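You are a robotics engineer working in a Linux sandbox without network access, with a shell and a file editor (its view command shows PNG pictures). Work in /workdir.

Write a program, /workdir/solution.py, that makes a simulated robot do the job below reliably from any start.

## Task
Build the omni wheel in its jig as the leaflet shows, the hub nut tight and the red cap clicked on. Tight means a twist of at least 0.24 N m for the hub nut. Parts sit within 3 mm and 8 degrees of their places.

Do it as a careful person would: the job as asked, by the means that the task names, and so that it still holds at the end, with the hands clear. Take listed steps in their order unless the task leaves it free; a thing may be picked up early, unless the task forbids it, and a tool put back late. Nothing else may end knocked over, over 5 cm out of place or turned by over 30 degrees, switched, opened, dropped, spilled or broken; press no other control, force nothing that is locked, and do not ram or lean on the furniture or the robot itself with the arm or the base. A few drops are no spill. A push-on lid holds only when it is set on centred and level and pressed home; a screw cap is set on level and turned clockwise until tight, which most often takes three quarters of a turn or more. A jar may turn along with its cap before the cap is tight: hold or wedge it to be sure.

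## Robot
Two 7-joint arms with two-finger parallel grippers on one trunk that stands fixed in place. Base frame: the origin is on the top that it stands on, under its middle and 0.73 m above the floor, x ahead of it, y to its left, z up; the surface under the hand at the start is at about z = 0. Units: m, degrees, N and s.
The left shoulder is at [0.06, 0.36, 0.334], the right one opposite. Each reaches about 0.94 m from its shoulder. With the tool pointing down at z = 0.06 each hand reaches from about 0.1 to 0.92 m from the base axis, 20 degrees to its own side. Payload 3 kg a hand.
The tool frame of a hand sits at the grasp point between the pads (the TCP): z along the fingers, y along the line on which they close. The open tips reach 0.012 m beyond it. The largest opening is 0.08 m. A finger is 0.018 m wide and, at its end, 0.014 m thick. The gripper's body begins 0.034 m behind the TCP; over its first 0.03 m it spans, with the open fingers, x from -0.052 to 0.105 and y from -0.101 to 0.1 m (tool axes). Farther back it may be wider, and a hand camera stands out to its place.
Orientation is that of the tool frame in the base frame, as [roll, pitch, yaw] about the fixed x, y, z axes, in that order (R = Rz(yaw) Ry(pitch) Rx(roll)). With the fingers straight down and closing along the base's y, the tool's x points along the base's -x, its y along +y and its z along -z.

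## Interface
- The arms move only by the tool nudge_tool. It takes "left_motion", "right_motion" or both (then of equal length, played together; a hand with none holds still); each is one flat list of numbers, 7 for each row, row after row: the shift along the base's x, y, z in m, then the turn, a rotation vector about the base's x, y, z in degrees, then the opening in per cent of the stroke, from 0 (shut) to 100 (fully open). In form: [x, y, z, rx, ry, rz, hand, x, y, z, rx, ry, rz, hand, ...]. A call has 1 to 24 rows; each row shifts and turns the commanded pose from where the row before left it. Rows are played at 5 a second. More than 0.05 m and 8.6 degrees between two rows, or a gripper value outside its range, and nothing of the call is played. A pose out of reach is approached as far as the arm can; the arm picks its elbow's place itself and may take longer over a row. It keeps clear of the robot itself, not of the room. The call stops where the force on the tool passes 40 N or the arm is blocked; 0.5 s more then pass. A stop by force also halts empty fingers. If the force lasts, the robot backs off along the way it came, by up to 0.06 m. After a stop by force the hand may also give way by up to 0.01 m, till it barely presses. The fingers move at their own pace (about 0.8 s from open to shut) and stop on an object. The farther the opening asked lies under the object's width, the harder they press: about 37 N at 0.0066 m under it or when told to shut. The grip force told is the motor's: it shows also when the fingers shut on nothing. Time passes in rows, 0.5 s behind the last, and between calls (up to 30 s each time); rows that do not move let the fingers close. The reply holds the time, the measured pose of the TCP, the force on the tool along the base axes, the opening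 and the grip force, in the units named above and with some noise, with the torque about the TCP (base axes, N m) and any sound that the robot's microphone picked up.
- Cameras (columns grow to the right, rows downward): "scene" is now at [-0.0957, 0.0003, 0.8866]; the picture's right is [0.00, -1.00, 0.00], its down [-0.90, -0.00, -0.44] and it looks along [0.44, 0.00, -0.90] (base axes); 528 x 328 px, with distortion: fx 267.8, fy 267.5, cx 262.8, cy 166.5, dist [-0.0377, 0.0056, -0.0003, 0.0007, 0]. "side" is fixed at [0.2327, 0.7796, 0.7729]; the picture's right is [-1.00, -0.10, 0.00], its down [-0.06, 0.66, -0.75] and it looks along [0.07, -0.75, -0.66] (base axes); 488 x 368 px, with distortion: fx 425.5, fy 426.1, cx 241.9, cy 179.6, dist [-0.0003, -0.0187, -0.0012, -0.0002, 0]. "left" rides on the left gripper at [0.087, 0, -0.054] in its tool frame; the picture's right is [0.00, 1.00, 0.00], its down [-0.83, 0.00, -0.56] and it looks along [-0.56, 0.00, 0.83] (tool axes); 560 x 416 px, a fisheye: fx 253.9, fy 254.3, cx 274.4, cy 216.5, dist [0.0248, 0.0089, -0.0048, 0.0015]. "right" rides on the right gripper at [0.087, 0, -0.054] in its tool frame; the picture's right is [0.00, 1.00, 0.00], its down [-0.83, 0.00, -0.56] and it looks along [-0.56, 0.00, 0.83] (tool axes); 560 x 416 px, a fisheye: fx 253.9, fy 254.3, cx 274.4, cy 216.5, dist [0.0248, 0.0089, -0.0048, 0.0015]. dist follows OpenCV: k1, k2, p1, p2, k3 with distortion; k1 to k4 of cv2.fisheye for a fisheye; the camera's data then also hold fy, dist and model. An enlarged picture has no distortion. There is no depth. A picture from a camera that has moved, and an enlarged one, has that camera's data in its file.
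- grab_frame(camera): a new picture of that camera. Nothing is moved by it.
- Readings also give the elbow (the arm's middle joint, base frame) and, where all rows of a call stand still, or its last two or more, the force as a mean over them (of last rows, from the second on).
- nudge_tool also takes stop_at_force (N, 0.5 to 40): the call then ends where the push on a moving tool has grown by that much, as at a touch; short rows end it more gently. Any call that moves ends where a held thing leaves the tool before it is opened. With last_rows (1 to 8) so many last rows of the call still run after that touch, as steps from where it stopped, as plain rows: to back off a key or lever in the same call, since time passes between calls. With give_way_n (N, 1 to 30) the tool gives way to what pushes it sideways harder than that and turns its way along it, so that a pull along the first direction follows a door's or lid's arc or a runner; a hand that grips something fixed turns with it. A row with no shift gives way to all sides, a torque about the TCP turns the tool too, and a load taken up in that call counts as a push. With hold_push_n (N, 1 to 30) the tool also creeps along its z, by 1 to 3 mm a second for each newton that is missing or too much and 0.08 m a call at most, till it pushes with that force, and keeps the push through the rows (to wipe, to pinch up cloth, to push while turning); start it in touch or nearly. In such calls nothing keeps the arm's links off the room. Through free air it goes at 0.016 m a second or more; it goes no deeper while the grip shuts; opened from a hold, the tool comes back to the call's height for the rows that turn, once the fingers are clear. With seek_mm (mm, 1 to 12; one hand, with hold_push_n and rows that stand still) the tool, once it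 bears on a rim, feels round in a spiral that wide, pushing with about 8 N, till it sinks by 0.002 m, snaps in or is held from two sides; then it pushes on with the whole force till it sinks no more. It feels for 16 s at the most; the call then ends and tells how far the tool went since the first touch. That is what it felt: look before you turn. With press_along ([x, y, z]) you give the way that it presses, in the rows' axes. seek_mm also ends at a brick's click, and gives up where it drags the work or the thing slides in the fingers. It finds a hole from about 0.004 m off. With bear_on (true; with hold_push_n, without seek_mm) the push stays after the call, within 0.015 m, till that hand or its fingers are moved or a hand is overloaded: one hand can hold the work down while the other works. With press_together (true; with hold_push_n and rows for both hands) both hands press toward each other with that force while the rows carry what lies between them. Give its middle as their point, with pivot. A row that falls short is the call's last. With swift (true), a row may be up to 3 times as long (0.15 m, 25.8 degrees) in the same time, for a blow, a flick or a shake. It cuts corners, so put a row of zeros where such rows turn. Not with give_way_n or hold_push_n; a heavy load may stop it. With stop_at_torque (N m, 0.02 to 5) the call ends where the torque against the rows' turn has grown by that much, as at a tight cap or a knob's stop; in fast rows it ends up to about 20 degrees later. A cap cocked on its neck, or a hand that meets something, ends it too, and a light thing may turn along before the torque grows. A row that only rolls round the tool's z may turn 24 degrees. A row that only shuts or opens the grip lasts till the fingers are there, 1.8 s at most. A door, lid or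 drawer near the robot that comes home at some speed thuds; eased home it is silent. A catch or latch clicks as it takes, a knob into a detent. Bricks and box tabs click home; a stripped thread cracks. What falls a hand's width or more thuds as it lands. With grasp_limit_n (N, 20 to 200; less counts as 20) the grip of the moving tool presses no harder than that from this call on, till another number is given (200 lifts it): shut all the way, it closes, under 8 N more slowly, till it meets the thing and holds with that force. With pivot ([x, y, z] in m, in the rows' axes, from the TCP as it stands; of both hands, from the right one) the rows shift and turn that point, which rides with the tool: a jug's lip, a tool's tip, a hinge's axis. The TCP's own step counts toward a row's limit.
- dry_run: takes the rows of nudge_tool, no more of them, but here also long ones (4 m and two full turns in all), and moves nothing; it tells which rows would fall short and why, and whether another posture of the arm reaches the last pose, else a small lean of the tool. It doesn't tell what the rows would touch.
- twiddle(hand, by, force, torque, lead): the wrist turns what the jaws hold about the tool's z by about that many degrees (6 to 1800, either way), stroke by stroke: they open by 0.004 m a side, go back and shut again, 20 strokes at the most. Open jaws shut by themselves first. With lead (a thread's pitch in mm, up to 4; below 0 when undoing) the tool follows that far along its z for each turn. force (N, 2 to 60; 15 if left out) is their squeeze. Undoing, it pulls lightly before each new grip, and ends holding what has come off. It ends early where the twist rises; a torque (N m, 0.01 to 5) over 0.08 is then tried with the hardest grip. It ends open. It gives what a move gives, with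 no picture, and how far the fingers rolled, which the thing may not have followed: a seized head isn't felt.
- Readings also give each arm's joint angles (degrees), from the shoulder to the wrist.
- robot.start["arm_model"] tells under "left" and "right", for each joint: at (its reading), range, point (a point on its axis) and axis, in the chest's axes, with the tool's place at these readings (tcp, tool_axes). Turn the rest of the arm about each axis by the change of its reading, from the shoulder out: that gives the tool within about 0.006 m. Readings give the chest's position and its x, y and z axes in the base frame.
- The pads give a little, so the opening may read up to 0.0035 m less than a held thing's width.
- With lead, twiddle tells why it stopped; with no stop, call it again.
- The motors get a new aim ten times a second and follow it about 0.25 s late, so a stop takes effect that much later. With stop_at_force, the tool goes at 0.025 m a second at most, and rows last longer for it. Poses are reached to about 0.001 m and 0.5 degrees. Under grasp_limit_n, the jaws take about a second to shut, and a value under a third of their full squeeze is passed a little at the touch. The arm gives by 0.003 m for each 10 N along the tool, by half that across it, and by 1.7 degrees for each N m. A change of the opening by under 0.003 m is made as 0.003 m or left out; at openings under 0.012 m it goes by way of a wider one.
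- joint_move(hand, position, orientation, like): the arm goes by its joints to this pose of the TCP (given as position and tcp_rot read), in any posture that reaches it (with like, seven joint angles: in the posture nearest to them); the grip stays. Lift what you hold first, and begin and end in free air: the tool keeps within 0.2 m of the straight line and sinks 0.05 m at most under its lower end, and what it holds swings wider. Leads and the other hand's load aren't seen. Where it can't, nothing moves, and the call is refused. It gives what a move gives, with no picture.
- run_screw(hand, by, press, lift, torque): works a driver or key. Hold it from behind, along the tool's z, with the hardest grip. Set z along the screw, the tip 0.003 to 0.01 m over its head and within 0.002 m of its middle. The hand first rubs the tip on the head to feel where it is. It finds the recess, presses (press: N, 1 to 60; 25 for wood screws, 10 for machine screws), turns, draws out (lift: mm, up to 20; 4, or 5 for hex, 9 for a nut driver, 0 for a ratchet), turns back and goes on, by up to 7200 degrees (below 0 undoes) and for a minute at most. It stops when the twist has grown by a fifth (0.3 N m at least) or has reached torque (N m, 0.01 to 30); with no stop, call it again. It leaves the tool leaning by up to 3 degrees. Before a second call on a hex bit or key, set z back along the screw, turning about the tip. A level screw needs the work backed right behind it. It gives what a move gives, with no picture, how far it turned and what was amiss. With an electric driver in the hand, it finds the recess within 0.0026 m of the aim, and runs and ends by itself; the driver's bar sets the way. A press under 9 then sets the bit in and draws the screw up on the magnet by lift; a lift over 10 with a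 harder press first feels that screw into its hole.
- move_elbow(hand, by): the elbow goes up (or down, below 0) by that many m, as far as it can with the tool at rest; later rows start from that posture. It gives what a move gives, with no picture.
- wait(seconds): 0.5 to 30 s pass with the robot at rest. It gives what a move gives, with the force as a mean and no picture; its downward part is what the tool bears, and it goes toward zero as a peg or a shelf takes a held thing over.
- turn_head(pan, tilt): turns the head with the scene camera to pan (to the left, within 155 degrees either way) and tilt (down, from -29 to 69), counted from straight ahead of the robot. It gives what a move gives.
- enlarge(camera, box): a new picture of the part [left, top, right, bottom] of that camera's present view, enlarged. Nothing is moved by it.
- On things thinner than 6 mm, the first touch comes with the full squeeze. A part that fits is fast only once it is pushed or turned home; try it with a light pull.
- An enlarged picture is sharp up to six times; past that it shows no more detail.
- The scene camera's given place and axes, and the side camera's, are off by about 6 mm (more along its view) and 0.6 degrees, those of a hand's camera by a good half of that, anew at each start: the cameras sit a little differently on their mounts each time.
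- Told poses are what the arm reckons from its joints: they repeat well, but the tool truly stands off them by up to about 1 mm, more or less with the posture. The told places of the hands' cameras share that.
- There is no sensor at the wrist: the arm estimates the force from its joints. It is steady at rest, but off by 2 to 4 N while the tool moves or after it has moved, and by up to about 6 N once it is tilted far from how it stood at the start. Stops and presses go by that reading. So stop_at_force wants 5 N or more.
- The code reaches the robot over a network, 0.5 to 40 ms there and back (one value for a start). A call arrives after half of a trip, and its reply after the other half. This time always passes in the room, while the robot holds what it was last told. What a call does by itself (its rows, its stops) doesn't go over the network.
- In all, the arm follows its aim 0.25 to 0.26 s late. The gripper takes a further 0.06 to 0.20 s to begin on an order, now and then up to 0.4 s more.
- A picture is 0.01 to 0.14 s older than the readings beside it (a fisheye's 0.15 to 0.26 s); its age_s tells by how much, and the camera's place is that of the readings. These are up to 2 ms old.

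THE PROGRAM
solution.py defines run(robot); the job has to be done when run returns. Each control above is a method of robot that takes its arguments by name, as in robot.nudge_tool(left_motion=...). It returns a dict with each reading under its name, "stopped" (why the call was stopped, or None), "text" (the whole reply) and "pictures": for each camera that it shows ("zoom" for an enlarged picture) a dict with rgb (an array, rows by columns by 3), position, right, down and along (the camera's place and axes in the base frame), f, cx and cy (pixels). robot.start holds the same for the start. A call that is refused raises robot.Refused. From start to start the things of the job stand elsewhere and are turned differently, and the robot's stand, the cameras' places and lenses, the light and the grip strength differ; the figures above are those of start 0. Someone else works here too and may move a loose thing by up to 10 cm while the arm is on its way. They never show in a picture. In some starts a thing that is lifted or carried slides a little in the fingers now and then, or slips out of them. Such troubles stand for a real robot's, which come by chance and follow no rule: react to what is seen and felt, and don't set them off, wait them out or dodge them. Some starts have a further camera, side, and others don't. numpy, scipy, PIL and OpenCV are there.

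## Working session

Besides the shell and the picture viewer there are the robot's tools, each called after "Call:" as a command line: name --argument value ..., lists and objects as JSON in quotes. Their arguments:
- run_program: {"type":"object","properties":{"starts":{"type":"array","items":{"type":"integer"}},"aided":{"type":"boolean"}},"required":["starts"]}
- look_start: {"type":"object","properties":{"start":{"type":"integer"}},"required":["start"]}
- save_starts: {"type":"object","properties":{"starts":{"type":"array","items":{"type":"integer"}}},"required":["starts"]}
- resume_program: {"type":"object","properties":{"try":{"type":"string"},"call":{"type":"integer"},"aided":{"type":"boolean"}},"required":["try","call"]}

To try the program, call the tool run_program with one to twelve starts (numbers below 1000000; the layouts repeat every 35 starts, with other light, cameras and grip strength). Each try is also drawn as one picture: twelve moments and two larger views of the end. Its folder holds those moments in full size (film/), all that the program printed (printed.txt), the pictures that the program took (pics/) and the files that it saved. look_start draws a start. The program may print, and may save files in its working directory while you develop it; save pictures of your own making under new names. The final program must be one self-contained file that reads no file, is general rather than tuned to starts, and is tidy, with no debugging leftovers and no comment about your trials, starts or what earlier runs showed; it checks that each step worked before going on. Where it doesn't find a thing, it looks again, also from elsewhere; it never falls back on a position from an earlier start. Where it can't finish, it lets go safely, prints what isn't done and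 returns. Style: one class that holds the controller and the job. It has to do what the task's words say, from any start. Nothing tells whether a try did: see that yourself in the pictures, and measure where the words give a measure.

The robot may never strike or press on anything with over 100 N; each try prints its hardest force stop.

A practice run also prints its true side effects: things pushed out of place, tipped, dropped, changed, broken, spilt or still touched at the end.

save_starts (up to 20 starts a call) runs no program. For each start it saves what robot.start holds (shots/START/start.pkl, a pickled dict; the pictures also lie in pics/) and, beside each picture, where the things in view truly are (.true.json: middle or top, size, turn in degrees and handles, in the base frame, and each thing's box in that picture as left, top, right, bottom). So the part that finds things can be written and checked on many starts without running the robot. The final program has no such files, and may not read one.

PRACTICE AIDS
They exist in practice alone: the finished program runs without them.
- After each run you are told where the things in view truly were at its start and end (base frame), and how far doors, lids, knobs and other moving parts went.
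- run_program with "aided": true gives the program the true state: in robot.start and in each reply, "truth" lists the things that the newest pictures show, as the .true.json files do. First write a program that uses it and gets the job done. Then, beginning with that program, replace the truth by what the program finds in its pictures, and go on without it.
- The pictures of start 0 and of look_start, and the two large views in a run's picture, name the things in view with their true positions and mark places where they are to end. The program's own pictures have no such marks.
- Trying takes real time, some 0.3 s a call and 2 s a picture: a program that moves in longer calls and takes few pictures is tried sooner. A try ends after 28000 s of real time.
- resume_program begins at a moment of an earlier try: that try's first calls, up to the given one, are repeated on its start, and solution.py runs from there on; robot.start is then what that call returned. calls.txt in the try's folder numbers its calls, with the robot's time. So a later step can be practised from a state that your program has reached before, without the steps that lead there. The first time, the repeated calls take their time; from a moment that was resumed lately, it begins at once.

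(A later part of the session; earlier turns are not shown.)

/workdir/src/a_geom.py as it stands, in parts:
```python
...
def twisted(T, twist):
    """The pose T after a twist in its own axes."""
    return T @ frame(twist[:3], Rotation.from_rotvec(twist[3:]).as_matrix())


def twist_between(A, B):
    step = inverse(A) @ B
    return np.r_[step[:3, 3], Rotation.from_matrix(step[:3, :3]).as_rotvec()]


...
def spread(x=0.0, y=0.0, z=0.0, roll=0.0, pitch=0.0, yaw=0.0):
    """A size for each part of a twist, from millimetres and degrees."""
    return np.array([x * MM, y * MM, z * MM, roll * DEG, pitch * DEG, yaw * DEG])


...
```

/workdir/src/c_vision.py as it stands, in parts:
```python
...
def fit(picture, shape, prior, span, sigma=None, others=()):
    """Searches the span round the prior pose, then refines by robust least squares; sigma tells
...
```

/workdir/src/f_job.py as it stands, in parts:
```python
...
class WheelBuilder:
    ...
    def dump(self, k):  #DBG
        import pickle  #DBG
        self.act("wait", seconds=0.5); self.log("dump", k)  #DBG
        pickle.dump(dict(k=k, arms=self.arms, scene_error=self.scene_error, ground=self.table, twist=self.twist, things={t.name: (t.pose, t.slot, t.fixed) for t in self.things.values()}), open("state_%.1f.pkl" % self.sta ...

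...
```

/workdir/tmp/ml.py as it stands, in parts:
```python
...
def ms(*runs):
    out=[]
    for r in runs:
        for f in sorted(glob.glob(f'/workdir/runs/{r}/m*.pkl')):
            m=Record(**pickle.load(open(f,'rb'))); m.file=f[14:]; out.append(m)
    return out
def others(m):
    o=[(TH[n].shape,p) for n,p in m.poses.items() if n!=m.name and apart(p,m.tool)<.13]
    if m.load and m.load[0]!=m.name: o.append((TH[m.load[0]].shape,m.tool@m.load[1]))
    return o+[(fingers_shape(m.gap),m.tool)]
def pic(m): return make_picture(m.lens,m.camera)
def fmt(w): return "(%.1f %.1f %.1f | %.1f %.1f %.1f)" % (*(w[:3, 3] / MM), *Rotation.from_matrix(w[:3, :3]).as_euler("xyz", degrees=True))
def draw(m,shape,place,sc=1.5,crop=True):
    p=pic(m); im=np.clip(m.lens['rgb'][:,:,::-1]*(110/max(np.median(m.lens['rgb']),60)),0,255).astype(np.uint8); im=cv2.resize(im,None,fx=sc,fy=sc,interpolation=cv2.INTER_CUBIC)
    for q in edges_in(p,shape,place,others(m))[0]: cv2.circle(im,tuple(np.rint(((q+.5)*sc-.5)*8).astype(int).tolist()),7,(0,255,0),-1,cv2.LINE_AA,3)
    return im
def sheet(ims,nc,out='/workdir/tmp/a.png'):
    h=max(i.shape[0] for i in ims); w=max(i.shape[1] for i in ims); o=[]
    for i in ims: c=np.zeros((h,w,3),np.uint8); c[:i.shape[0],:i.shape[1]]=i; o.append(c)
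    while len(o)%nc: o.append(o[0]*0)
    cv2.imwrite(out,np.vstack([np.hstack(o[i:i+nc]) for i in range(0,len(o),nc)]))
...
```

```bash
cd /workdir && cat > tmp/home.py <<'EOF'
exec(open('/workdir/tmp/ml.py').read())
import collections
M=[m for m in ms('02[013]_*') if np.allclose(m.span,spread(3,3,4,0,0,4))]
print(len(M))
R=collections.defaultdict(list)
for m in M:
    p=pic(m); o=others(m); s=TH[m.name].shape; ra=np.r_[np.ones(5),s.period>0]
    free=max((fit(p,s,m.prior,sh*m.span*ra,m.sigma*ra,o) for sh in (0,.3,1)),key=lambda s:s.score)
    tight=max((fit(p,s,m.prior,sh*spread(1.5,1.5,0,0,0,3)*ra,spread(1,1,.3,.3,.3,2)*ra,o) for sh in (0,1)),key=lambda s:s.score)
    tw=twist_between(m.prior,free.pose)/spread(*[1]*6); tt=twist_between(m.prior,tight.pose)/spread(*[1]*6)
    R[m.name.split()[0] if 'roller' in m.name else m.name].append((m.file,free.score,tight.score,tw,tt))
pickle.dump(R,open('/workdir/tmp/home.pkl','wb'))
for n,r in R.items():
    tw=np.array([x[3] for x in r]); print(n,len(r),'free mean',tw.mean(0).round(1),'sd',tw.std(0).round(1),'score',np.mean([x[1] for x in r]).round(2),np.min([x[1] for x in r]).round(2),'tight',np.mean([x[2] for x in r]).round(2),np.min([x[2] for x in r]).round(2))
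    for x in r:
        if (np.abs(x[3])>[1.7,1.7,1.7,4,4,4]).any() or x[1]-x[2]>.08: print('    ',x[0],round(x[1],2),round(x[2],2),x[3].round(1),x[4].round(1))
EOF
OMP_NUM_THREADS=1 timeout 560 python3 tmp/home.py
```

```text
381
hub 27 free mean [ 0.2 -0.1 -0.3  0.1 -0.1 -0.5] sd [0.9 0.6 1.7 0.1 0.3 1.3] score 0.69 0.58 tight 0.65 0.54
     021_start4/m017.pkl 0.7 0.59 [-1.1  0.1  1.8  0.1  0.  -0.7] [-0.3  0.2  0.3  0.2 -0.1 -0.4]
     023_start87/m015.pkl 0.68 0.57 [ 0.  -0.7  3.4  0.1 -0.  -0.1] [ 0.  -1.  -0.1  0.  -0.1 -2.2]
     023_start87/m016.pkl 0.66 0.54 [ 2.  -1.7 -4.4  0.  -0.  -3.8] [ 0.7 -0.6 -0.2 -0.  -0.2 -2.3]
     023_start87/m017.pkl 0.66 0.55 [ 2.4 -1.7 -4.  -0.1 -0.2 -4. ] [ 0.9 -0.4 -0.1 -0.  -0.2 -2. ]
     023_start87/m018.pkl 0.66 0.54 [ 2.3 -1.4 -4.3  0.1  0.1 -4. ] [ 1.1 -0.2 -0.1 -0.  -0.2 -1.6]
blue carrier 23 free mean [ 0.   0.2  0.  -0.   0.1  0.1] sd [0.3 0.3 0.3 0.1 0.1 0.4] score 0.85 0.83 tight 0.85 0.82
roller 222 free mean [ 0.4  0.1 -1.5  0.   0.   0. ] sd [1.  0.6 1.5 0.2 0.  0.7] score 0.77 0.56 tight 0.61 0.21
     021_start24/m024.pkl 0.64 0.5 [-0.  -0.1 -0.9  0.1  0.   0.2] [-0.6 -0.1 -0.3  0.  -0.  -0.1]
     021_start24/m036.pkl 0.7 0.51 [ 0.2  1.2 -1.2  0.3  0.   0.1] [-0.7  1.3 -0.2 -0.  -0.   0.1]
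     021_start24/m042.pkl 0.64 0.45 [-0.1  0.5 -1.2  0.1 -0.  -0. ] [-0.9  0.7 -0.1 -0.  -0.   0.3]
     021_start24/m061.pkl 0.77 0.67 [ 0.6  0.6 -0.9  0.1 -0.   0.3] [ 0.4  0.6 -0.4  0.  -0.   0.2]
     021_start24/m067.pkl 0.79 0.7 [ 0.1  0.6 -0.6  0.1 -0.   0.1] [-0.3  0.6 -0.3  0.   0.  -0.1]
     021_start24/m082.pkl 0.8 0.67 [ 0.6  1.  -0.9  0.1 -0.  -0. ] [ 0.2  1.  -0.3  0.   0.  -0.1]
     021_start3/m024.pkl 0.68 0.56 [ 0.  -1.  -1.  -0.1  0.  -0.9] [-0.8 -0.8 -0.  -0.  -0.  -0.6]
     021_start3/m030.pkl 0.8 0.66 [ 0.  -0.9 -0.8 -0.   0.  -0.4] [-0.3 -0.9 -0.4  0.   0.  -0.3]
     021_start3/m036.pkl 0.66 0.53 [-0.2  0.8 -0.8 -0.  -0.   0.6] [-0.7  0.8 -0.1 -0.  -0.   0.7]
     021_start3/m042.pkl 0.79 0.75 [ 1.7 -0.3 -0.5  0.1  0.   0.4] [ 1.5 -0.3 -0.3 -0.   0.   0.3]
     021_start3/m058.pkl 0.78 0.69 [ 1.2  0.2 -0.9 -0.1 -0.  -1. ] [ 0.8  0.3 -0.4 -0.  -0.  -1. ]
     021_start3/m075.pkl 0.83 0.69 [ 0.2  0.2 -1.3  0.1  0.  -0.3] [-0.8 -0.1 -0.1  0.  -0.  -0.8]
     021_start3/m081.pkl 0.76 0.64 [ 0.6 -0.7 -1.2 -0.5  0.  -0.1] [ 0.6 -0.8 -0.2 -0.  -0.  -0.1]
     021_start30/m025.pkl 0.61 0.51 [ 0.2  0.  -0.7 -0.   0.   0.1] [-0.1  0.  -0.3 -0.  -0.  -0. ]
     021_start30/m043.pkl 0.57 0.43 [ 0.2 -0.8 -1.3 -0.   0.  -0.4] [-0.1 -0.9 -0.2  0.  -0.  -0.4]
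     021_start30/m061.pkl 0.82 0.64 [ 0.2 -0.7 -1.2 -0.2 -0.  -1.1] [-0.7 -0.4 -0.1  0.   0.  -0.5]
     021_start30/m079.pkl 0.6 0.48 [-0.2  0.2 -1.1  0.  -0.  -0.3] [-0.5  0.3 -0.2  0.  -0.   0.2]
     021_start34/m031.pkl 0.78 0.67 [-0.5  0.2 -1.  -0.  -0.  -0.2] [-0.8  0.2 -0.4  0.   0.  -0.1]
     021_start34/m043.pkl 0.68 0.53 [-0.3  0.3 -0.8  0.2 -0.  -0.1] [-0.7  0.3 -0.4 -0.   0.  -0.2]
     021_start34/m065.pkl 0.78 0.62 [-0.1  0.6 -1.1  0.2 -0.   0.4] [-0.8  0.4 -0.2  0.   0.  -0. ]
     021_start4/m028.pkl 0.69 0.57 [-0.4 -0.8 -0.8  0.  -0.   0. ] [-0.7 -0.8 -0.4  0.   0.   0.1]
     021_start4/m040.pkl 0.71 0.61 [-0.6  0.8 -0.7 -0.1  0.   1.1] [-0.9  0.8 -0.3 -0.   0.   1.1]
     021_start4/m046.pkl 0.77 0.66 [-0.3 -0.7 -0.7  0.  -0.  -1.4] [-0.6 -0.7 -0.4  0.  -0.  -1.3]
     021_start4/m081.pkl 0.79 0.7 [ 0.5 -0.  -0.8 -0.1 -0.  -0.6] [ 0.1  0.  -0.3 -0.   0.  -0.5]
     021_start83/m030.pkl 0.73 0.6 [-0.3  0.2 -0.8 -0.2 -0.  -0.1] [-0.6  0.2 -0.4 -0.  -0.   0. ]
     021_start83/m036.pkl 0.71 0.43 [-0.6 -0.  -0.9  0.  -0.   0.3] [-0.3  0.  -0.2  0.   0.   1. ]
     021_start83/m051.pkl 0.79 0.29 [ 0.8  0.2 -4.8 -0.5  0.   0.1] [-1.1 -0.5 -0.   0.   0.  -0.6]
     021_start83/m052.pkl 0.84 0.29 [ 0.3  0.5 -5.1 -0.5 -0.   0.1] [-1.2 -0.  -0.1  0.  -0.  -0.3]
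     021_start83/m053.pkl 0.85 0.32 [ 0.1  1.3 -4.4 -0.1  0.  -0.3] [-1.2  0.7 -0.1  0.   0.  -1.2]
     021_start83/m054.pkl 0.84 0.29 [ 0.3  2.2 -4.7 -0.2 -0.   0.1] [-1.1  1.4 -0.   0.  -0.  -1.7]
     021_start83/m064.pkl 0.86 0.51 [-0.4  0.5 -4.4 -0.  -0.   0.1] [-0.6  1.  -0.1  0.   0.  -0.6]
     021_start83/m065.pkl 0.66 0.61 [-1.8  0.1  1.6  0.1  0.   1.4] [-0.6 -0.1 -0.  -0.  -0.   0. ]
     021_start83/m101.pkl 0.82 0.53 [ 2.7  0.4 -4.8 -0.2  0.   1.8] [-1.  -0.2 -0.1  0.  -0.   0.5]
     021_start83/m102.pkl 0.83 0.56 [ 2.7 -0.4 -5.  -0.1 -0.   0.2] [-0.9 -1.  -0.1  0.   0.  -0.8]
     021_start83/m103.pkl 0.84 0.59 [ 2.8 -0.9 -5.  -0.1 -0.  -0.3] [-0.9 -1.7 -0.1  0.1 -0.  -1.4]
     021_start83/m104.pkl 0.83 0.6 [ 2.8 -0.6 -4.8 -0.2  0.   0. ] [-0.8 -1.3 -0.   0.1 -0.  -0.9]
     021_start83/m109.pkl 0.82 0.5 [ 2.8  0.1 -4.8 -0.2 -0.   0.1] [-1.   0.9 -0.1 -0.  -0.   1.4]
     021_start83/m110.pkl 0.86 0.56 [ 2.5 -0.5 -4.7 -0.1 -0.  -0.1] [-0.9  0.3 -0.1 -0.  -0.   0.9]
     021_start83/m111.pkl 0.84 0.55 [ 2.5 -0.3 -4.5 -0.1 -0.  -0. ] [-0.8  0.3 -0.1 -0.  -0.   1.1]
     021_start83/m112.pkl 0.81 0.57 [ 2.4  0.5 -4.6 -0.  -0.  -0.5] [-0.9 -0.2 -0.1  0.  -0.  -1.7]
     021_start83/m117.pkl 0.86 0.53 [ 2.5  0.3 -4.7 -0.   0.  -0.3] [-1.2  1.1 -0.1 -0.  -0.   1.1]
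     021_start83/m118.pkl 0.84 0.52 [ 3.   0.1 -4.8 -0.   0.  -0.2] [-0.5  0.8 -0.1 -0.  -0.   0.9]
     021_start83/m119.pkl 0.82 0.54 [ 3.1  0.  -4.8  0.   0.  -0. ] [-0.4  0.7 -0.  -0.1 -0.   1.1]
     021_start83/m120.pkl 0.8 0.52 [ 3.   0.2 -4.8 -0.1 -0.   0.5] [-0.5  0.9 -0.1 -0.   0.   1.7]
     021_start83/m125.pkl 0.86 0.54 [ 2.6  0.  -4.6  0.1 -0.  -0.3] [-1.  -0.8 -0.1  0.  -0.  -1.7]
     021_start83/m126.pkl 0.82 0.49 [ 2.6  0.3 -4.7  0.1  0.  -0.1] [-0.9  1.  -0.1 -0.  -0.   1.1]
     021_start83/m127.pkl 0.83 0.49 [ 2.8  0.  -4.8  0.1 -0.  -0.3] [-0.7  0.8 -0.1 -0.  -0.   0.7]
     021_start83/m128.pkl 0.82 0.5 [ 3.3 -0.  -4.7 -0.  -0.   0.3] [-0.2  0.7 -0.1 -0.  -0.   1.3]
     021_start83/m133.pkl 0.8 0.55 [ 3.1 -0.1 -4.6  0.1  0.  -0.7] [-0.5  0.6 -0.  -0.  -0.   0.6]
     021_start83/m134.pkl 0.82 0.54 [ 2.5 -0.2 -4.6  0.2 -0.  -0.7] [-0.9  0.5 -0.  -0.  -0.   0.2]
     021_start83/m135.pkl 0.81 0.54 [ 3.  -0.2 -4.8  0.2 -0.  -1. ] [-0.6  0.5 -0.1 -0.   0.   0.1]
     021_start83/m136.pkl 0.78 0.51 [ 3.3 -0.1 -4.5  0.1 -0.  -0.5] [ 0.1  0.6 -0.1 -0.   0.   0.6]
     021_start83/m141.pkl 0.87 0.24 [ 0.4  0.4 -4.4  0.2 -0.  -0.2] [-1.  -0.3 -0.1  0.1  0.  -1.8]
     021_start83/m142.pkl 0.83 0.28 [ 0.4  0.4 -4.2  0.2 -0.  -0.7] [-0.8  0.1 -0.1  0.   0.   0.4]
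     021_start83/m143.pkl 0.84 0.27 [ 0.3  0.3 -4.7  0.2  0.  -0.8] [-1.1 -0.2 -0.1  0.  -0.  -0.8]
     021_start83/m144.pkl 0.87 0.22 [ 0.6  0.8 -4.5  0.3  0.  -0.5] [ 0.3  1.2 -0.  -0.   0.   1. ]
     021_start83/m149.pkl 0.85 0.57 [ 2.4 -0.2 -4.4  0.4 -0.  -0.1] [-1.1  0.5 -0.1 -0.  -0.   0.8]
     021_start83/m150.pkl 0.83 0.55 [ 2.7 -0.3 -4.3  0.3  0.  -0.3] [-0.5 -1.1 -0.1  0.  -0.  -1.7]
     021_start83/m151.pkl 0.82 0.56 [ 2.6 -0.2 -4.3  0.2 -0.  -0.2] [-0.5  0.4 -0.1 -0.   0.   0.6]
     021_start83/m152.pkl 0.84 0.54 [ 2.7 -0.4 -4.3  0.3  0.  -0.2] [-0.6  0.1 -0.  -0.  -0.   0.6]
     021_start83/m157.pkl 0.88 0.23 [ 0.5 -0.1 -4.2  0.3  0.  -0.5] [-0.8 -0.6 -0.1  0.  -0.  -1. ]
     021_start83/m158.pkl 0.88 0.21 [ 0.2 -0.3 -4.4  0.3  0.  -0.6] [-0.3 -0.9 -0.1  0.1  0.  -1.8]
     021_start83/m159.pkl 0.86 0.38 [ 0.6 -0.  -4.2  0.3 -0.  -0.7] [-1.7 -0.6 -0.1 -0.   0.   0.2]
     021_start83/m160.pkl 0.88 0.23 [ 0.8  0.1 -4.2  0.4 -0.  -0.2] [ 1.   0.1 -0.   0.  -0.   0.6]
     021_start83/m165.pkl 0.84 0.53 [ 2.6 -0.6 -4.2  0.3  0.  -0.5] [-0.7  0.1 -0.1 -0.  -0.   0.4]
     021_start83/m166.pkl 0.84 0.56 [ 1.8 -1.  -4.3  0.3 -0.  -0.5] [-1.3 -0.4 -0.1 -0.   0.   0.3]
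     021_start83/m167.pkl 0.8 0.53 [ 3.  -1.  -4.2  0.5 -0.  -1.3] [-0.1 -0.3 -0.1  0.   0.  -0.4]
     021_start83/m168.pkl 0.82 0.55 [ 2.8 -1.  -4.4  0.4 -0.  -0.2] [-0.5 -0.5 -0.1 -0.  -0.   0.2]
     021_start84/m025.pkl 0.72 0.62 [-0.3 -0.3 -0.7  0.1  0.  -0.6] [-0.6 -0.3 -0.3  0.   0.  -0.7]
     021_start84/m037.pkl 0.7 0.56 [ 0.2  1.4 -0.7 -0.2  0.   2.3] [-0.2  1.5 -0.3 -0.   0.   2.4]
     021_start84/m043.pkl 0.76 0.63 [-0.7 -0.7 -0.9 -0.2 -0.  -0.1] [-1.1 -0.7 -0.4  0.   0.   0. ]
     021_start84/m078.pkl 0.84 0.74 [-0.4  0.5 -0.7  0.1 -0.   0.1] [-0.7  0.5 -0.3  0.   0.  -0. ]
     021_start84/m084.pkl 0.83 0.72 [ 0.1  0.5 -0.8  0.   0.   0.1] [-0.3  0.5 -0.4  0.  -0.   0. ]
     021_start86/m030.pkl 0.71 0.53 [-0.2  0.2 -0.8 -0.  -0.   0.2] [-0.6  0.2 -0.3 -0.  -0.   0.3]
     021_start86/m036.pkl 0.7 0.5 [ 0.2  0.5 -1.   0.  -0.   0.7] [-0.7  0.7 -0.1 -0.  -0.   0.9]
     021_start86/m058.pkl 0.77 0.69 [ 0.1  0.  -0.8  0.2 -0.   0.2] [-0.2 -0.  -0.4  0.  -0.   0.1]
     021_start86/m064.pkl 0.87 0.77 [ 0.2  0.3 -0.7 -0.1  0.   0.9] [-0.3  0.3 -0.4 -0.  -0.   0.9]
     021_start86/m070.pkl 0.8 0.69 [ 0.3  0.7 -0.8  0.1  0.   0.2] [-0.1  0.7 -0.3  0.  -0.   0. ]
     021_start88/m032.pkl 0.7 0.58 [-0.1 -0.2 -0.7 -0.   0.   0.2] [-0.5 -0.2 -0.3  0.  -0.   0.3]
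     021_start88/m038.pkl 0.7 0.49 [-0.  -0.5 -1.   0.  -0.  -0.2] [-0.6 -0.4 -0.2 -0.  -0.   0.4]
     021_start88/m044.pkl 0.71 0.61 [-0.8 -0.7 -0.7  0.1  0.  -0.8] [-1.  -0.7 -0.2  0.  -0.   0.1]
     021_start88/m050.pkl 0.71 0.55 [-0.2 -0.2 -0.8  0.3  0.   0.3] [-0.6 -0.2 -0.4  0.  -0.   0.1]
     021_start88/m073.pkl 0.85 0.76 [ 0.4 -0.3 -0.9 -0.1  0.   0.4] [ 0.1 -0.3 -0.5  0.   0.   0.5]
     021_start90/m036.pkl 0.69 0.53 [-0.5 -0.4 -0.9  0.1  0.  -0.1] [-0.9 -0.2 -0.2 -0.  -0.   1.2]
     021_start90/m042.pkl 0.56 0.42 [-0.   0.5 -0.7 -0.1 -0.   0. ] [-0.7  0.3  0.1 -0.   0.   0.2]
     021_start90/m074.pkl 0.74 0.6 [ 0.3 -0.5 -0.9 -0.1 -0.  -0.1] [-0.2 -0.5 -0.3 -0.  -0.  -0.1]
     021_start90/m080.pkl 0.81 0.6 [ 0.1 -0.3 -1.1 -0.   0.   0.6] [-0.5 -0.3 -0.3  0.   0.   0.8]
     021_start91/m024.pkl 0.65 0.51 [-0.1  0.5 -1.1  0.2 -0.  -0.7] [-0.5  0.5 -0.3 -0.  -0.  -0.8]
     021_start91/m030.pkl 0.78 0.55 [-0.5  0.  -1.1 -0.  -0.   0.1] [-1.   0.  -0.5  0.   0.   0.2]
     021_start91/m036.pkl 0.69 0.56 [ 0.2  0.1 -0.8 -0.1 -0.  -0.2] [-0.2  0.1 -0.3 -0.  -0.  -0.1]
     021_start91/m042.pkl 0.73 0.59 [ 0.1 -0.5 -0.9  0.1  0.   0.2] [-0.3 -0.5 -0.4  0.   0.   0.3]
     021_start91/m074.pkl 0.85 0.74 [ 0.1 -0.3 -0.8  0.   0.  -0.1] [-0.3 -0.3 -0.4  0.   0.  -0.2]
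     021_start91/m085.pkl 0.81 0.69 [ 0.3 -0.2 -0.9 -0.  -0.  -0. ] [-0.1 -0.3 -0.3  0.   0.  -0.1]
     023_start24/m024.pkl 0.57 0.47 [-0.6  0.5 -0.8  0.  -0.  -0.2] [-1.   0.5 -0.2  0.  -0.  -0.3]
     023_start24/m030.pkl 0.58 0.39 [ 0.3  0.7 -1.4  0.4  0.  -0. ] [ 0.1  0.8 -0.3 -0.   0.  -0. ]
     023_start24/m036.pkl 0.66 0.57 [-0.5  1.  -0.8  0.2 -0.   0.5] [-0.9  1.  -0.4 -0.  -0.   0.3]
     023_start24/m078.pkl 0.75 0.65 [ 0.4 -0.3 -0.8  0.2 -0.  -0.8] [ 0.1 -0.3 -0.3  0.  -0.  -0.8]
     023_start24/m090.pkl 0.83 0.66 [ 0.2  0.1 -1.2 -0.2 -0.   0.2] [-0.7  0.3 -0.1  0.  -0.   1. ]
     023_start34/m024.pkl 0.66 0.55 [-0.5  0.3 -0.8 -0.1  0.   0.6] [-0.8  0.3 -0.4 -0.   0.   0.6]
     023_start34/m030.pkl 0.79 0.7 [-0.1 -0.1 -0.8 -0.1  0.  -0.2] [-0.3 -0.1 -0.4  0.   0.  -0.1]
     023_start34/m036.pkl 0.69 0.52 [ 0.1  0.2 -1.   0.2 -0.   0.5] [-0.7  0.4 -0.1 -0.   0.   0.3]
     023_start34/m042.pkl 0.73 0.54 [ 0.1  0.3 -0.9  0.2  0.   0.5] [-0.6  0.2 -0.1  0.  -0.  -0.2]
     023_start34/m064.pkl 0.76 0.66 [ 0.4  0.5 -0.8  0.3 -0.  -0.8] [ 0.1  0.5 -0.3  0.  -0.  -0.9]
     023_start75/m027.pkl 0.73 0.57 [-0.1  1.8 -0.8 -0.2 -0.   0.5] [-1.1  1.5 -0.   0.   0.  -1.2]
     023_start75/m033.pkl 0.78 0.65 [ 0.4 -0.3 -0.8 -0.1  0.   1. ] [ 0.1 -0.3 -0.4 -0.   0.   1.1]
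     023_start75/m039.pkl 0.74 0.56 [-0.4  0.4 -1.1  0.1 -0.  -0.1] [-1.3  0.7 -0.  -0.  -0.   0.1]
     023_start75/m045.pkl 0.69 0.59 [-0.3  0.4 -0.7  0.2 -0.  -0.4] [-0.5  0.4 -0.3  0.   0.  -0.6]
     023_start75/m062.pkl 0.71 0.62 [ 0.7 -0.1 -0.8 -0.1  0.   0. ] [ 0.3 -0.  -0.2 -0.   0.   0.1]
     023_start75/m068.pkl 0.75 0.64 [ 0.4 -0.1 -0.9  0.2  0.   0.3] [ 0.1 -0.1 -0.4 -0.   0.   0.2]
     023_start75/m074.pkl 0.75 0.59 [ 0.8  0.4 -1.1  0.   0.   0.5] [ 0.   0.2 -0.2 -0.   0.   0.3]
     023_start75/m080.pkl 0.79 0.66 [-0.  -0.1 -1.1  0.  -0.  -0.1] [-0.1 -0.1 -0.4 -0.   0.  -0. ]
     023_start77/m025.pkl 0.67 0.5 [-0.   0.1 -0.9  0.1  0.   0.5] [-0.5  0.1 -0.4  0.  -0.   0.1]
     023_start77/m037.pkl 0.73 0.59 [ 0.8  0.6 -0.7 -0.  -0.   0.9] [ 0.5  0.6 -0.4 -0.  -0.   0.9]
     023_start77/m059.pkl 0.84 0.73 [ 0.1  0.1 -1.1  0.1 -0.  -0.5] [-0.9 -0.1  0.1  0.  -0.  -1.1]
     023_start77/m077.pkl 0.76 0.66 [ 0.7  0.3 -0.8 -0.   0.   0.4] [ 0.2  0.2 -0.3  0.   0.   0.4]
     023_start79/m024.pkl 0.57 0.46 [-1.3  0.4  0.5  0.3 -0.   0.2] [-0.9  0.4  0.1 -0.   0.  -0.7]
     023_start79/m030.pkl 0.75 0.66 [-0.1 -1.  -0.8  0.1  0.  -1.6] [-0.3 -1.  -0.3  0.  -0.  -1.6]
     023_start79/m036.pkl 0.74 0.52 [ 0.6 -0.5 -1.1 -0.3 -0.  -0.5] [-0.  -0.6 -0.3  0.  -0.  -0.4]
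     023_start79/m060.pkl 0.85 0.68 [ 0.1 -0.2 -1.  -0.1  0.   0.3] [-0.4 -0.2 -0.4  0.   0.   0.4]
     023_start79/m072.pkl 0.9 0.78 [ 0.8 -0.2 -0.6 -0.2 -0.  -0.2] [ 0.4 -0.1 -0.3 -0.  -0.   0.2]
     023_start79/m078.pkl 0.77 0.64 [-0.  -1.2 -1.1 -0.1  0.  -0.2] [-0.2 -1.2 -0.3 -0.   0.  -0. ]
     023_start80/m024.pkl 0.73 0.62 [-1.1 -0.3 -0.8  0.1  0.  -0. ] [-1.3 -0.3 -0.4  0.  -0.   0.4]
     023_start80/m030.pkl 0.73 0.57 [ 0.   0.6 -1.  -0.3  0.   1.9] [-0.3  0.6 -0.4 -0.   0.   2.1]
     023_start80/m036.pkl 0.71 0.58 [ 0.3 -1.1 -0.8  0.  -0.  -1.4] [-0.1 -1.1 -0.3  0.  -0.  -1.3]
     023_start80/m042.pkl 0.74 0.26 [ 0.2 -2.3 -0.9  0.3 -0.  -2. ] [-0.5 -1.6 -0.   0.   0.  -1.1]
     023_start80/m065.pkl 0.83 0.7 [ 0.4 -0.1 -1.   0.1  0.  -0.1] [-0.1 -0.1 -0.4 -0.   0.  -0.2]
     023_start80/m071.pkl 0.89 0.76 [-0.   0.3 -0.9 -0.1  0.   0.9] [-0.4  0.2 -0.5 -0.   0.   1. ]
     023_start80/m077.pkl 0.71 0.49 [-0.9  0.5 -1.4 -0.   0.  -0.3] [-1.   0.5 -0.4  0.   0.  -0.3]
     023_start83/m042.pkl 0.77 0.63 [-0.   0.  -0.9  0.1 -0.  -0.1] [-0.4  0.  -0.4 -0.   0.  -0.2]
     023_start83/m066.pkl 0.85 0.73 [ 0.3  0.3 -1.   0.  -0.   0.3] [-0.   0.3 -0.5 -0.   0.   0.1]
     023_start83/m072.pkl 0.84 0.73 [-0.2  0.4 -0.9  0.1  0.  -0.5] [-0.5  0.3 -0.4  0.   0.  -0.5]
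     023_start86/m028.pkl 0.73 0.53 [ 0.2  0.2 -0.9 -0.   0.   0.4] [-0.4  0.1 -0.2  0.  -0.   0.2]
     023_start86/m034.pkl 0.75 0.61 [ 0.2  1.1 -0.8  0.3  0.   1.3] [-0.2  1.1 -0.4 -0.  -0.   1.1]
     023_start86/m040.pkl 0.72 0.57 [-0.1  0.4 -0.8  0.1  0.  -0.1] [-0.4  0.3 -0.4  0.   0.  -0.2]
     023_start86/m078.pkl 0.82 0.65 [ 0.5  0.3 -1.1 -0.   0.   0.6] [-0.4  0.1 -0.   0.   0.   0.3]
     023_start86/m089.pkl 0.83 0.75 [ 0.3 -1.  -0.7  0.2 -0.  -1.7] [ 0.  -1.  -0.4  0.   0.  -1.7]
     023_start87/m034.pkl 0.65 0.56 [ 0.2 -0.  -0.6 -0.2 -0.   0.4] [-0.2 -0.  -0.2 -0.   0.   0.4]
     023_start87/m040.pkl 0.68 0.55 [-0.4 -0.  -0.9  0.   0.   0.4] [-0.9 -0.  -0.3  0.  -0.   0.4]
     023_start87/m048.pkl 0.78 0.6 [-0.1 -0.7 -0.9 -0.  -0.  -1.1] [-0.4 -0.7 -0.4  0.  -0.  -1.1]
     023_start87/m054.pkl 0.72 0.63 [ 0.3 -0.4 -0.7 -0.1 -0.   0.3] [-0.1 -0.4 -0.3 -0.  -0.   0.2]
     023_start87/m070.pkl 0.81 0.7 [ 0.7 -0.7 -0.8 -0.  -0.  -0.1] [ 0.2 -0.7 -0.2  0.   0.   0.1]
     023_start87/m082.pkl 0.87 0.75 [ 0.2 -0.2 -0.9  0.1  0.   0.3] [-0.1 -0.2 -0.4  0.  -0.   0.2]
     023_start87/m088.pkl 0.79 0.63 [ 0.2  0.  -1.2 -0.3 -0.  -0. ] [-0.4 -0.1 -0.2 -0.1 -0.   0.4]
     023_start93/m024.pkl 0.66 0.52 [-0.3  0.4 -0.9 -0.1  0.   0.3] [-0.8  0.4 -0.3 -0.   0.   0.7]
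     023_start93/m060.pkl 0.8 0.63 [ 0.6  0.4 -1.2  0.1 -0.   0.3] [-0.5  0.1  0.   0.   0.  -0.3]
     023_start95/m025.pkl 0.78 0.62 [-0.8 -0.3 -0.9 -0.1 -0.   0.1] [-1.1 -0.3 -0.4 -0.  -0.   0.2]
     023_start95/m031.pkl 0.78 0.64 [-0.6 -0.3 -0.8 -0.2 -0.  -0.4] [-0.9 -0.3 -0.4 -0.   0.  -0.3]
     023_start95/m037.pkl 0.71 0.52 [-0.8  0.  -0.9 -0.  -0.   0.3] [-1.2 -0.  -0.4  0.   0.   0.3]
     023_start95/m043.pkl 0.79 0.65 [ 0.2 -0.1 -1.  -0.2  0.   0.1] [-0.1 -0.1 -0.4 -0.   0.   0.2]
     023_start95/m074.pkl 0.82 0.65 [-0.1 -0.2 -1.1 -0.1 -0.   0.3] [-0.6 -0.2 -0.4 -0.   0.   0.3]
     023_start95/m080.pkl 0.83 0.69 [-0.2 -0.8 -0.9 -0.1 -0.  -0. ] [-0.6 -0.8 -0.4  0.   0.   0. ]
     023_start97/m028.pkl 0.77 0.64 [-0.1  0.7 -0.8  0.2 -0.   0.3] [-0.5  0.7 -0.4 -0.  -0.  -0. ]
     023_start97/m034.pkl 0.74 0.58 [ 0.5 -0.2 -0.9  0.  -0.   0.1] [-0.4 -0.1  0.1 -0.   0.   0.4]
     023_start97/m046.pkl 0.85 0.66 [-0.4 -0.1 -0.9  0.1  0.  -0.6] [-0.8 -0.1 -0.3  0.  -0.  -1. ]
blue cover 26 free mean [-0.   0.   0.5 -0.1  0.2 -0.4] sd [0.5 0.3 1.4 0.4 0.6 1.1] score 0.82 0.75 tight 0.75 0.26
     021_start84/m051.pkl 0.86 0.3 [-0.2 -0.1  4.1  0.1  2.1 -2. ] [ 1.4 -1.2  0.4 -0.3 -0.3 -0.4]
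     021_start84/m052.pkl 0.89 0.32 [ 0.6 -0.1  3.  -2.3  2.2 -1.9] [ 1.8  0.   0.  -0.2  0.3 -1.6]
     021_start84/m053.pkl 0.81 0.81 [ 0.5  0.7 -0.2 -0.1 -0.  -4.6] [ 0.4  0.7 -0.2 -0.1  0.  -4.6]
     021_start90/m047.pkl 0.86 0.26 [-0.1  0.1  5.2  0.  -0.  -1. ] [-0.4  0.1  0.1  0.   0.1  0.1]
     023_start95/m048.pkl 0.88 0.88 [-1.8 -0.3 -0.2 -0.  -0.1 -0.3] [-1.8 -0.3 -0.1 -0.  -0.1 -0.3]
yellow carrier 23 free mean [-0.   0.1  0.1  0.   0.2  0. ] sd [0.4 0.3 0.3 0.2 0.2 0.3] score 0.88 0.83 tight 0.88 0.82
yellow cover 21 free mean [ 0.1  0.2 -0.1 -0.  -0.1  0. ] sd [0.2 0.4 0.2 0.1 0.1 0.2] score 0.82 0.75 tight 0.82 0.75
nut 21 free mean [ 0.5  0.1 -0.2  0.   0.   0. ] sd [0.5 0.3 0.4 0.2 0.2 0. ] score 0.74 0.6 tight 0.73 0.6
cap 18 free mean [-0.   0.   0.1  0.1 -0.1 -0. ] sd [0.2 0.2 0.2 0.3 0.3 0. ] score 0.68 0.62 tight 0.65 0.6
```

```bash
cd /workdir && cat > tmp/h2.py <<'EOF'
exec(open('/workdir/tmp/ml.py').read())
M=[m for m in ms('023_*') if m.name=='hub' and np.allclose(m.span,spread(3,3,4,0,0,4))]
ims=[]
for m in [M[i] for i in (0,2,5,7,8,9)]+[x for x in M if '87' in x.file][:0]:
    p=pic(m); s=TH['hub'].shape
    t=max((fit(p,s,m.prior,sh*spread(1.5,1.5,0,0,0,3),spread(1,1,.3,.3,.3,2),others(m)) for sh in (0,1)),key=lambda s:s.score)
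    print(m.file,fmt(t.pose),t.score)
    ims.append(draw(m,s,t.pose,1.1))
sheet(ims,3)
EOF
OMP_NUM_THREADS=1 timeout 300 python3 tmp/h2.py; grep calibrated runs/023_start87/log.txt
```

```text
023_start24/m013.pkl (329.9 0.2 7.9 | 0.3 0.2 0.6) 0.7182453718435368
023_start75/m016.pkl (330.3 -0.3 8.2 | 0.2 -0.1 -0.9) 0.6584203012783236
023_start80/m013.pkl (330.2 0.3 7.9 | 0.2 -0.1 -0.2) 0.7075650186251601
023_start86/m017.pkl (330.0 -99.5 8.2 | 0.0 -0.2 -90.2) 0.6576457109221239
023_start87/m015.pkl (329.8 99.8 8.0 | 0.0 -0.3 -2.0) 0.5654719833044459
023_start87/m016.pkl (330.5 100.2 7.9 | -0.0 -0.4 -2.1) 0.5403511347617077
  47.9 calibrated left [1.8 1 -3.6 0 0.2 0.1] (330.1 100.5 0.0 | 0.0 0.0 0.1)
  75.2 calibrated right [0.2 -1 -10 -0.3 0.2 0.1] (330.4 100.1 0.0 | 0.0 0.0 -0.2)
```

View /workdir/tmp/a.png

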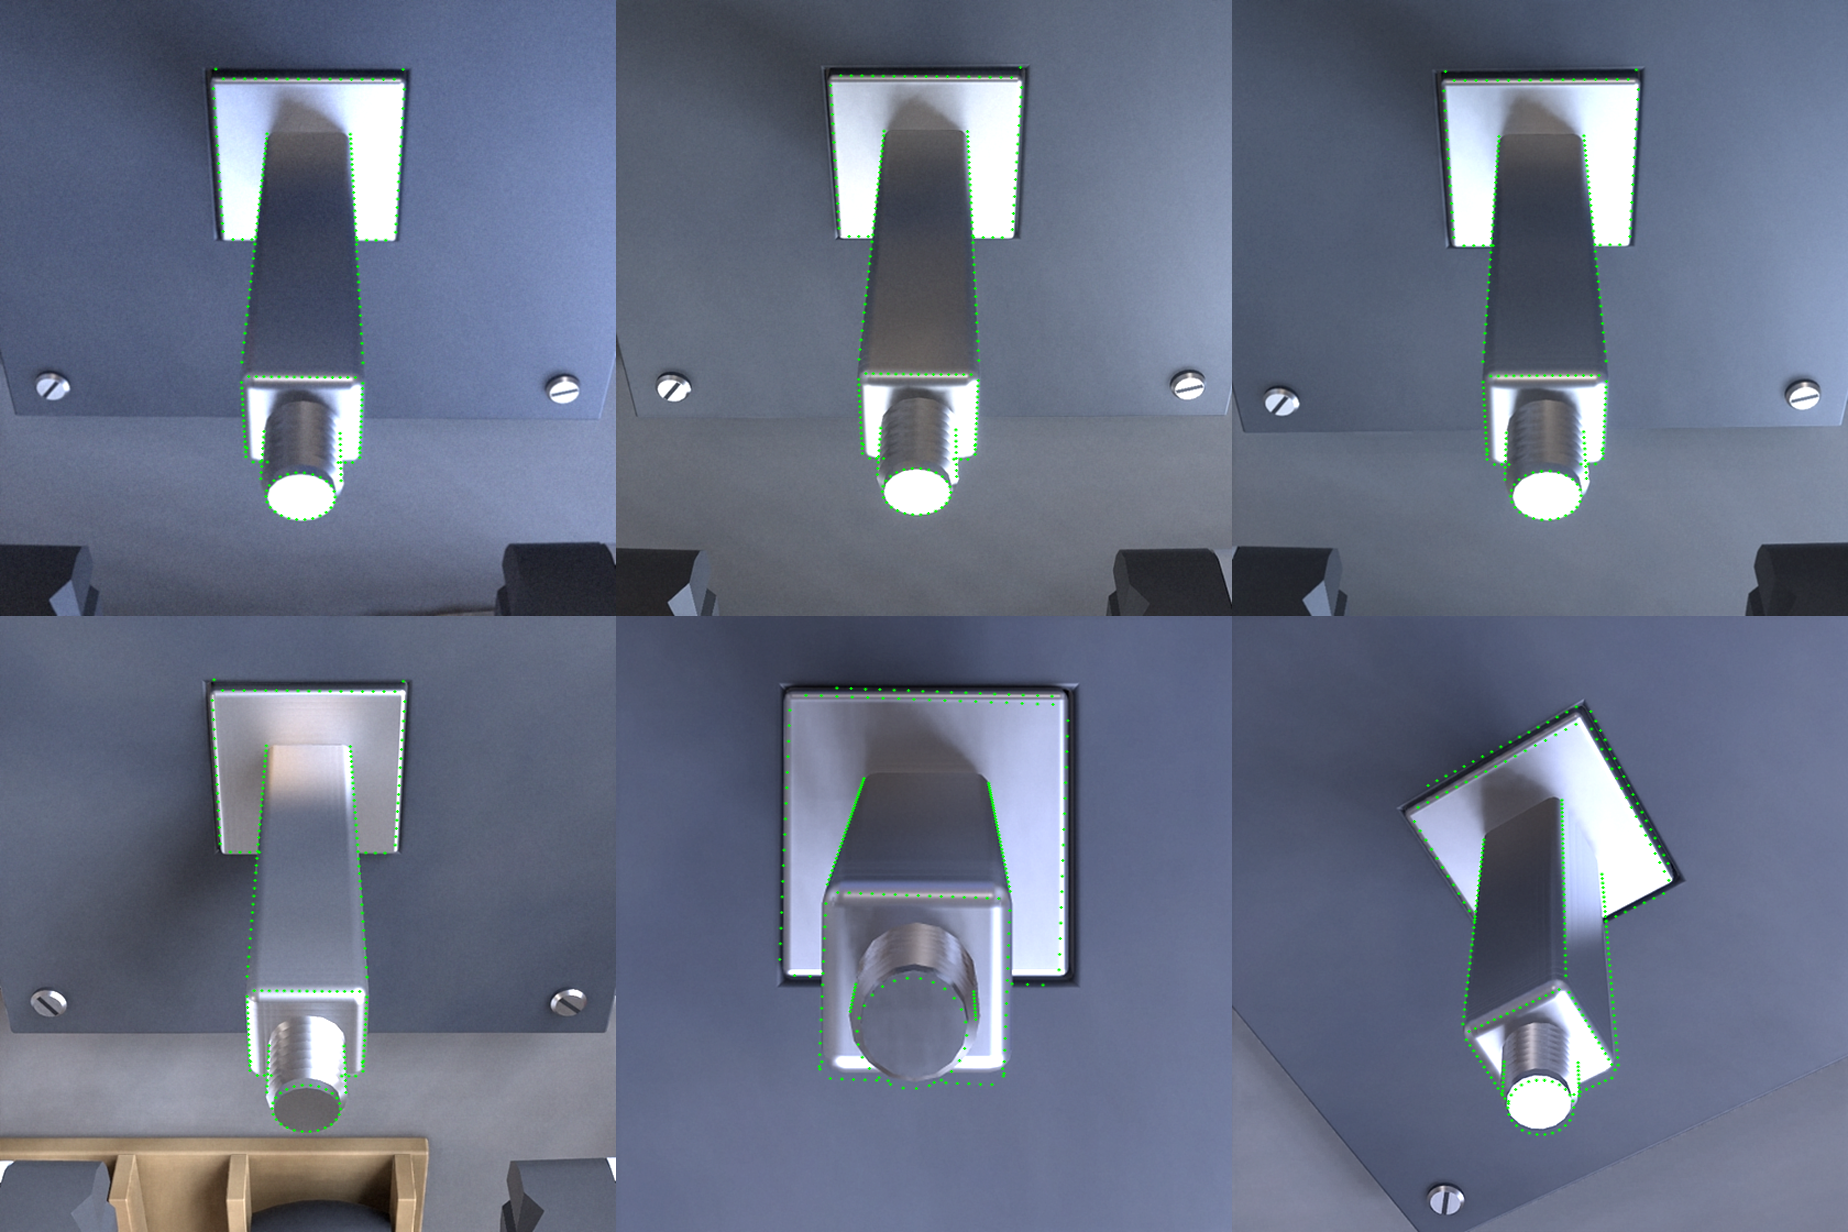

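```bash
cd /workdir && cat > tmp/h3.py <<'EOF'
exec(open('/workdir/tmp/ml.py').read())
M=[m for m in ms('023_start87') if m.name=='hub' and np.allclose(m.span,spread(3,3,4,0,0,4))]
rng=np.random.default_rng(0); ims=[]
for m in M[:2]:
    p=pic(m); s=TH['hub'].shape; o=others(m); R=[]
    for k in range(60):
        pr=twisted(m.prior,spread(1,1,1,0,0,1.5)*rng.uniform(-1,1,6))
        t=fit(p,s,pr,np.zeros(6),m.sigma,o); R.append(t)
    R.sort(key=lambda t:-t.score)
    print(m.file,fmt(m.prior),m.sigma/spread(*[1]*6))
    for t in R[:40:5]: print('   ',fmt(t.pose),round(t.score,2))
    ims.append(draw(m,s,R[0].pose,1.5))
sheet(ims,2)
EOF
OMP_NUM_THREADS=1 timeout 300 python3 tmp/h3.py
```

```text
023_start87/m015.pkl (329.8 100.8 8.1 | -0.0 -0.1 0.2) [3. 3. 3. 3. 4. 4.]
    (330.1 99.8 9.0 | -0.2 -0.5 -0.1) 0.68
    (330.5 99.7 8.9 | -0.1 -0.2 0.3) 0.58
    (330.3 100.4 6.7 | -0.1 -0.3 0.1) 0.51
    (330.4 100.2 9.4 | -0.0 -0.2 0.6) 0.47
    (330.7 100.4 7.3 | -0.1 -0.1 -0.1) 0.44
    (330.2 100.2 8.1 | -0.1 -0.1 1.9) 0.41
    (330.3 100.9 6.1 | 0.1 0.4 0.1) 0.4
    (329.3 100.7 6.3 | 0.0 -0.1 1.6) 0.36
023_start87/m016.pkl (329.8 100.8 8.1 | -0.0 -0.1 0.2) [3. 3. 3. 3. 4. 4.]
    (331.2 99.8 4.5 | 0.4 0.2 0.0) 0.63
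    (330.3 100.3 5.6 | 0.4 0.5 -2.1) 0.57
    (331.2 99.9 6.3 | 0.1 -0.3 -1.1) 0.56
    (330.3 100.3 5.5 | 0.3 0.3 -2.3) 0.54
    (328.6 101.7 10.6 | -0.3 -0.4 0.6) 0.53
    (328.7 101.5 10.2 | -0.3 -0.4 0.2) 0.53
    (329.3 100.0 7.7 | -0.1 -0.4 0.6) 0.52
    (330.4 100.2 9.1 | -0.0 -0.1 -1.2) 0.5
```

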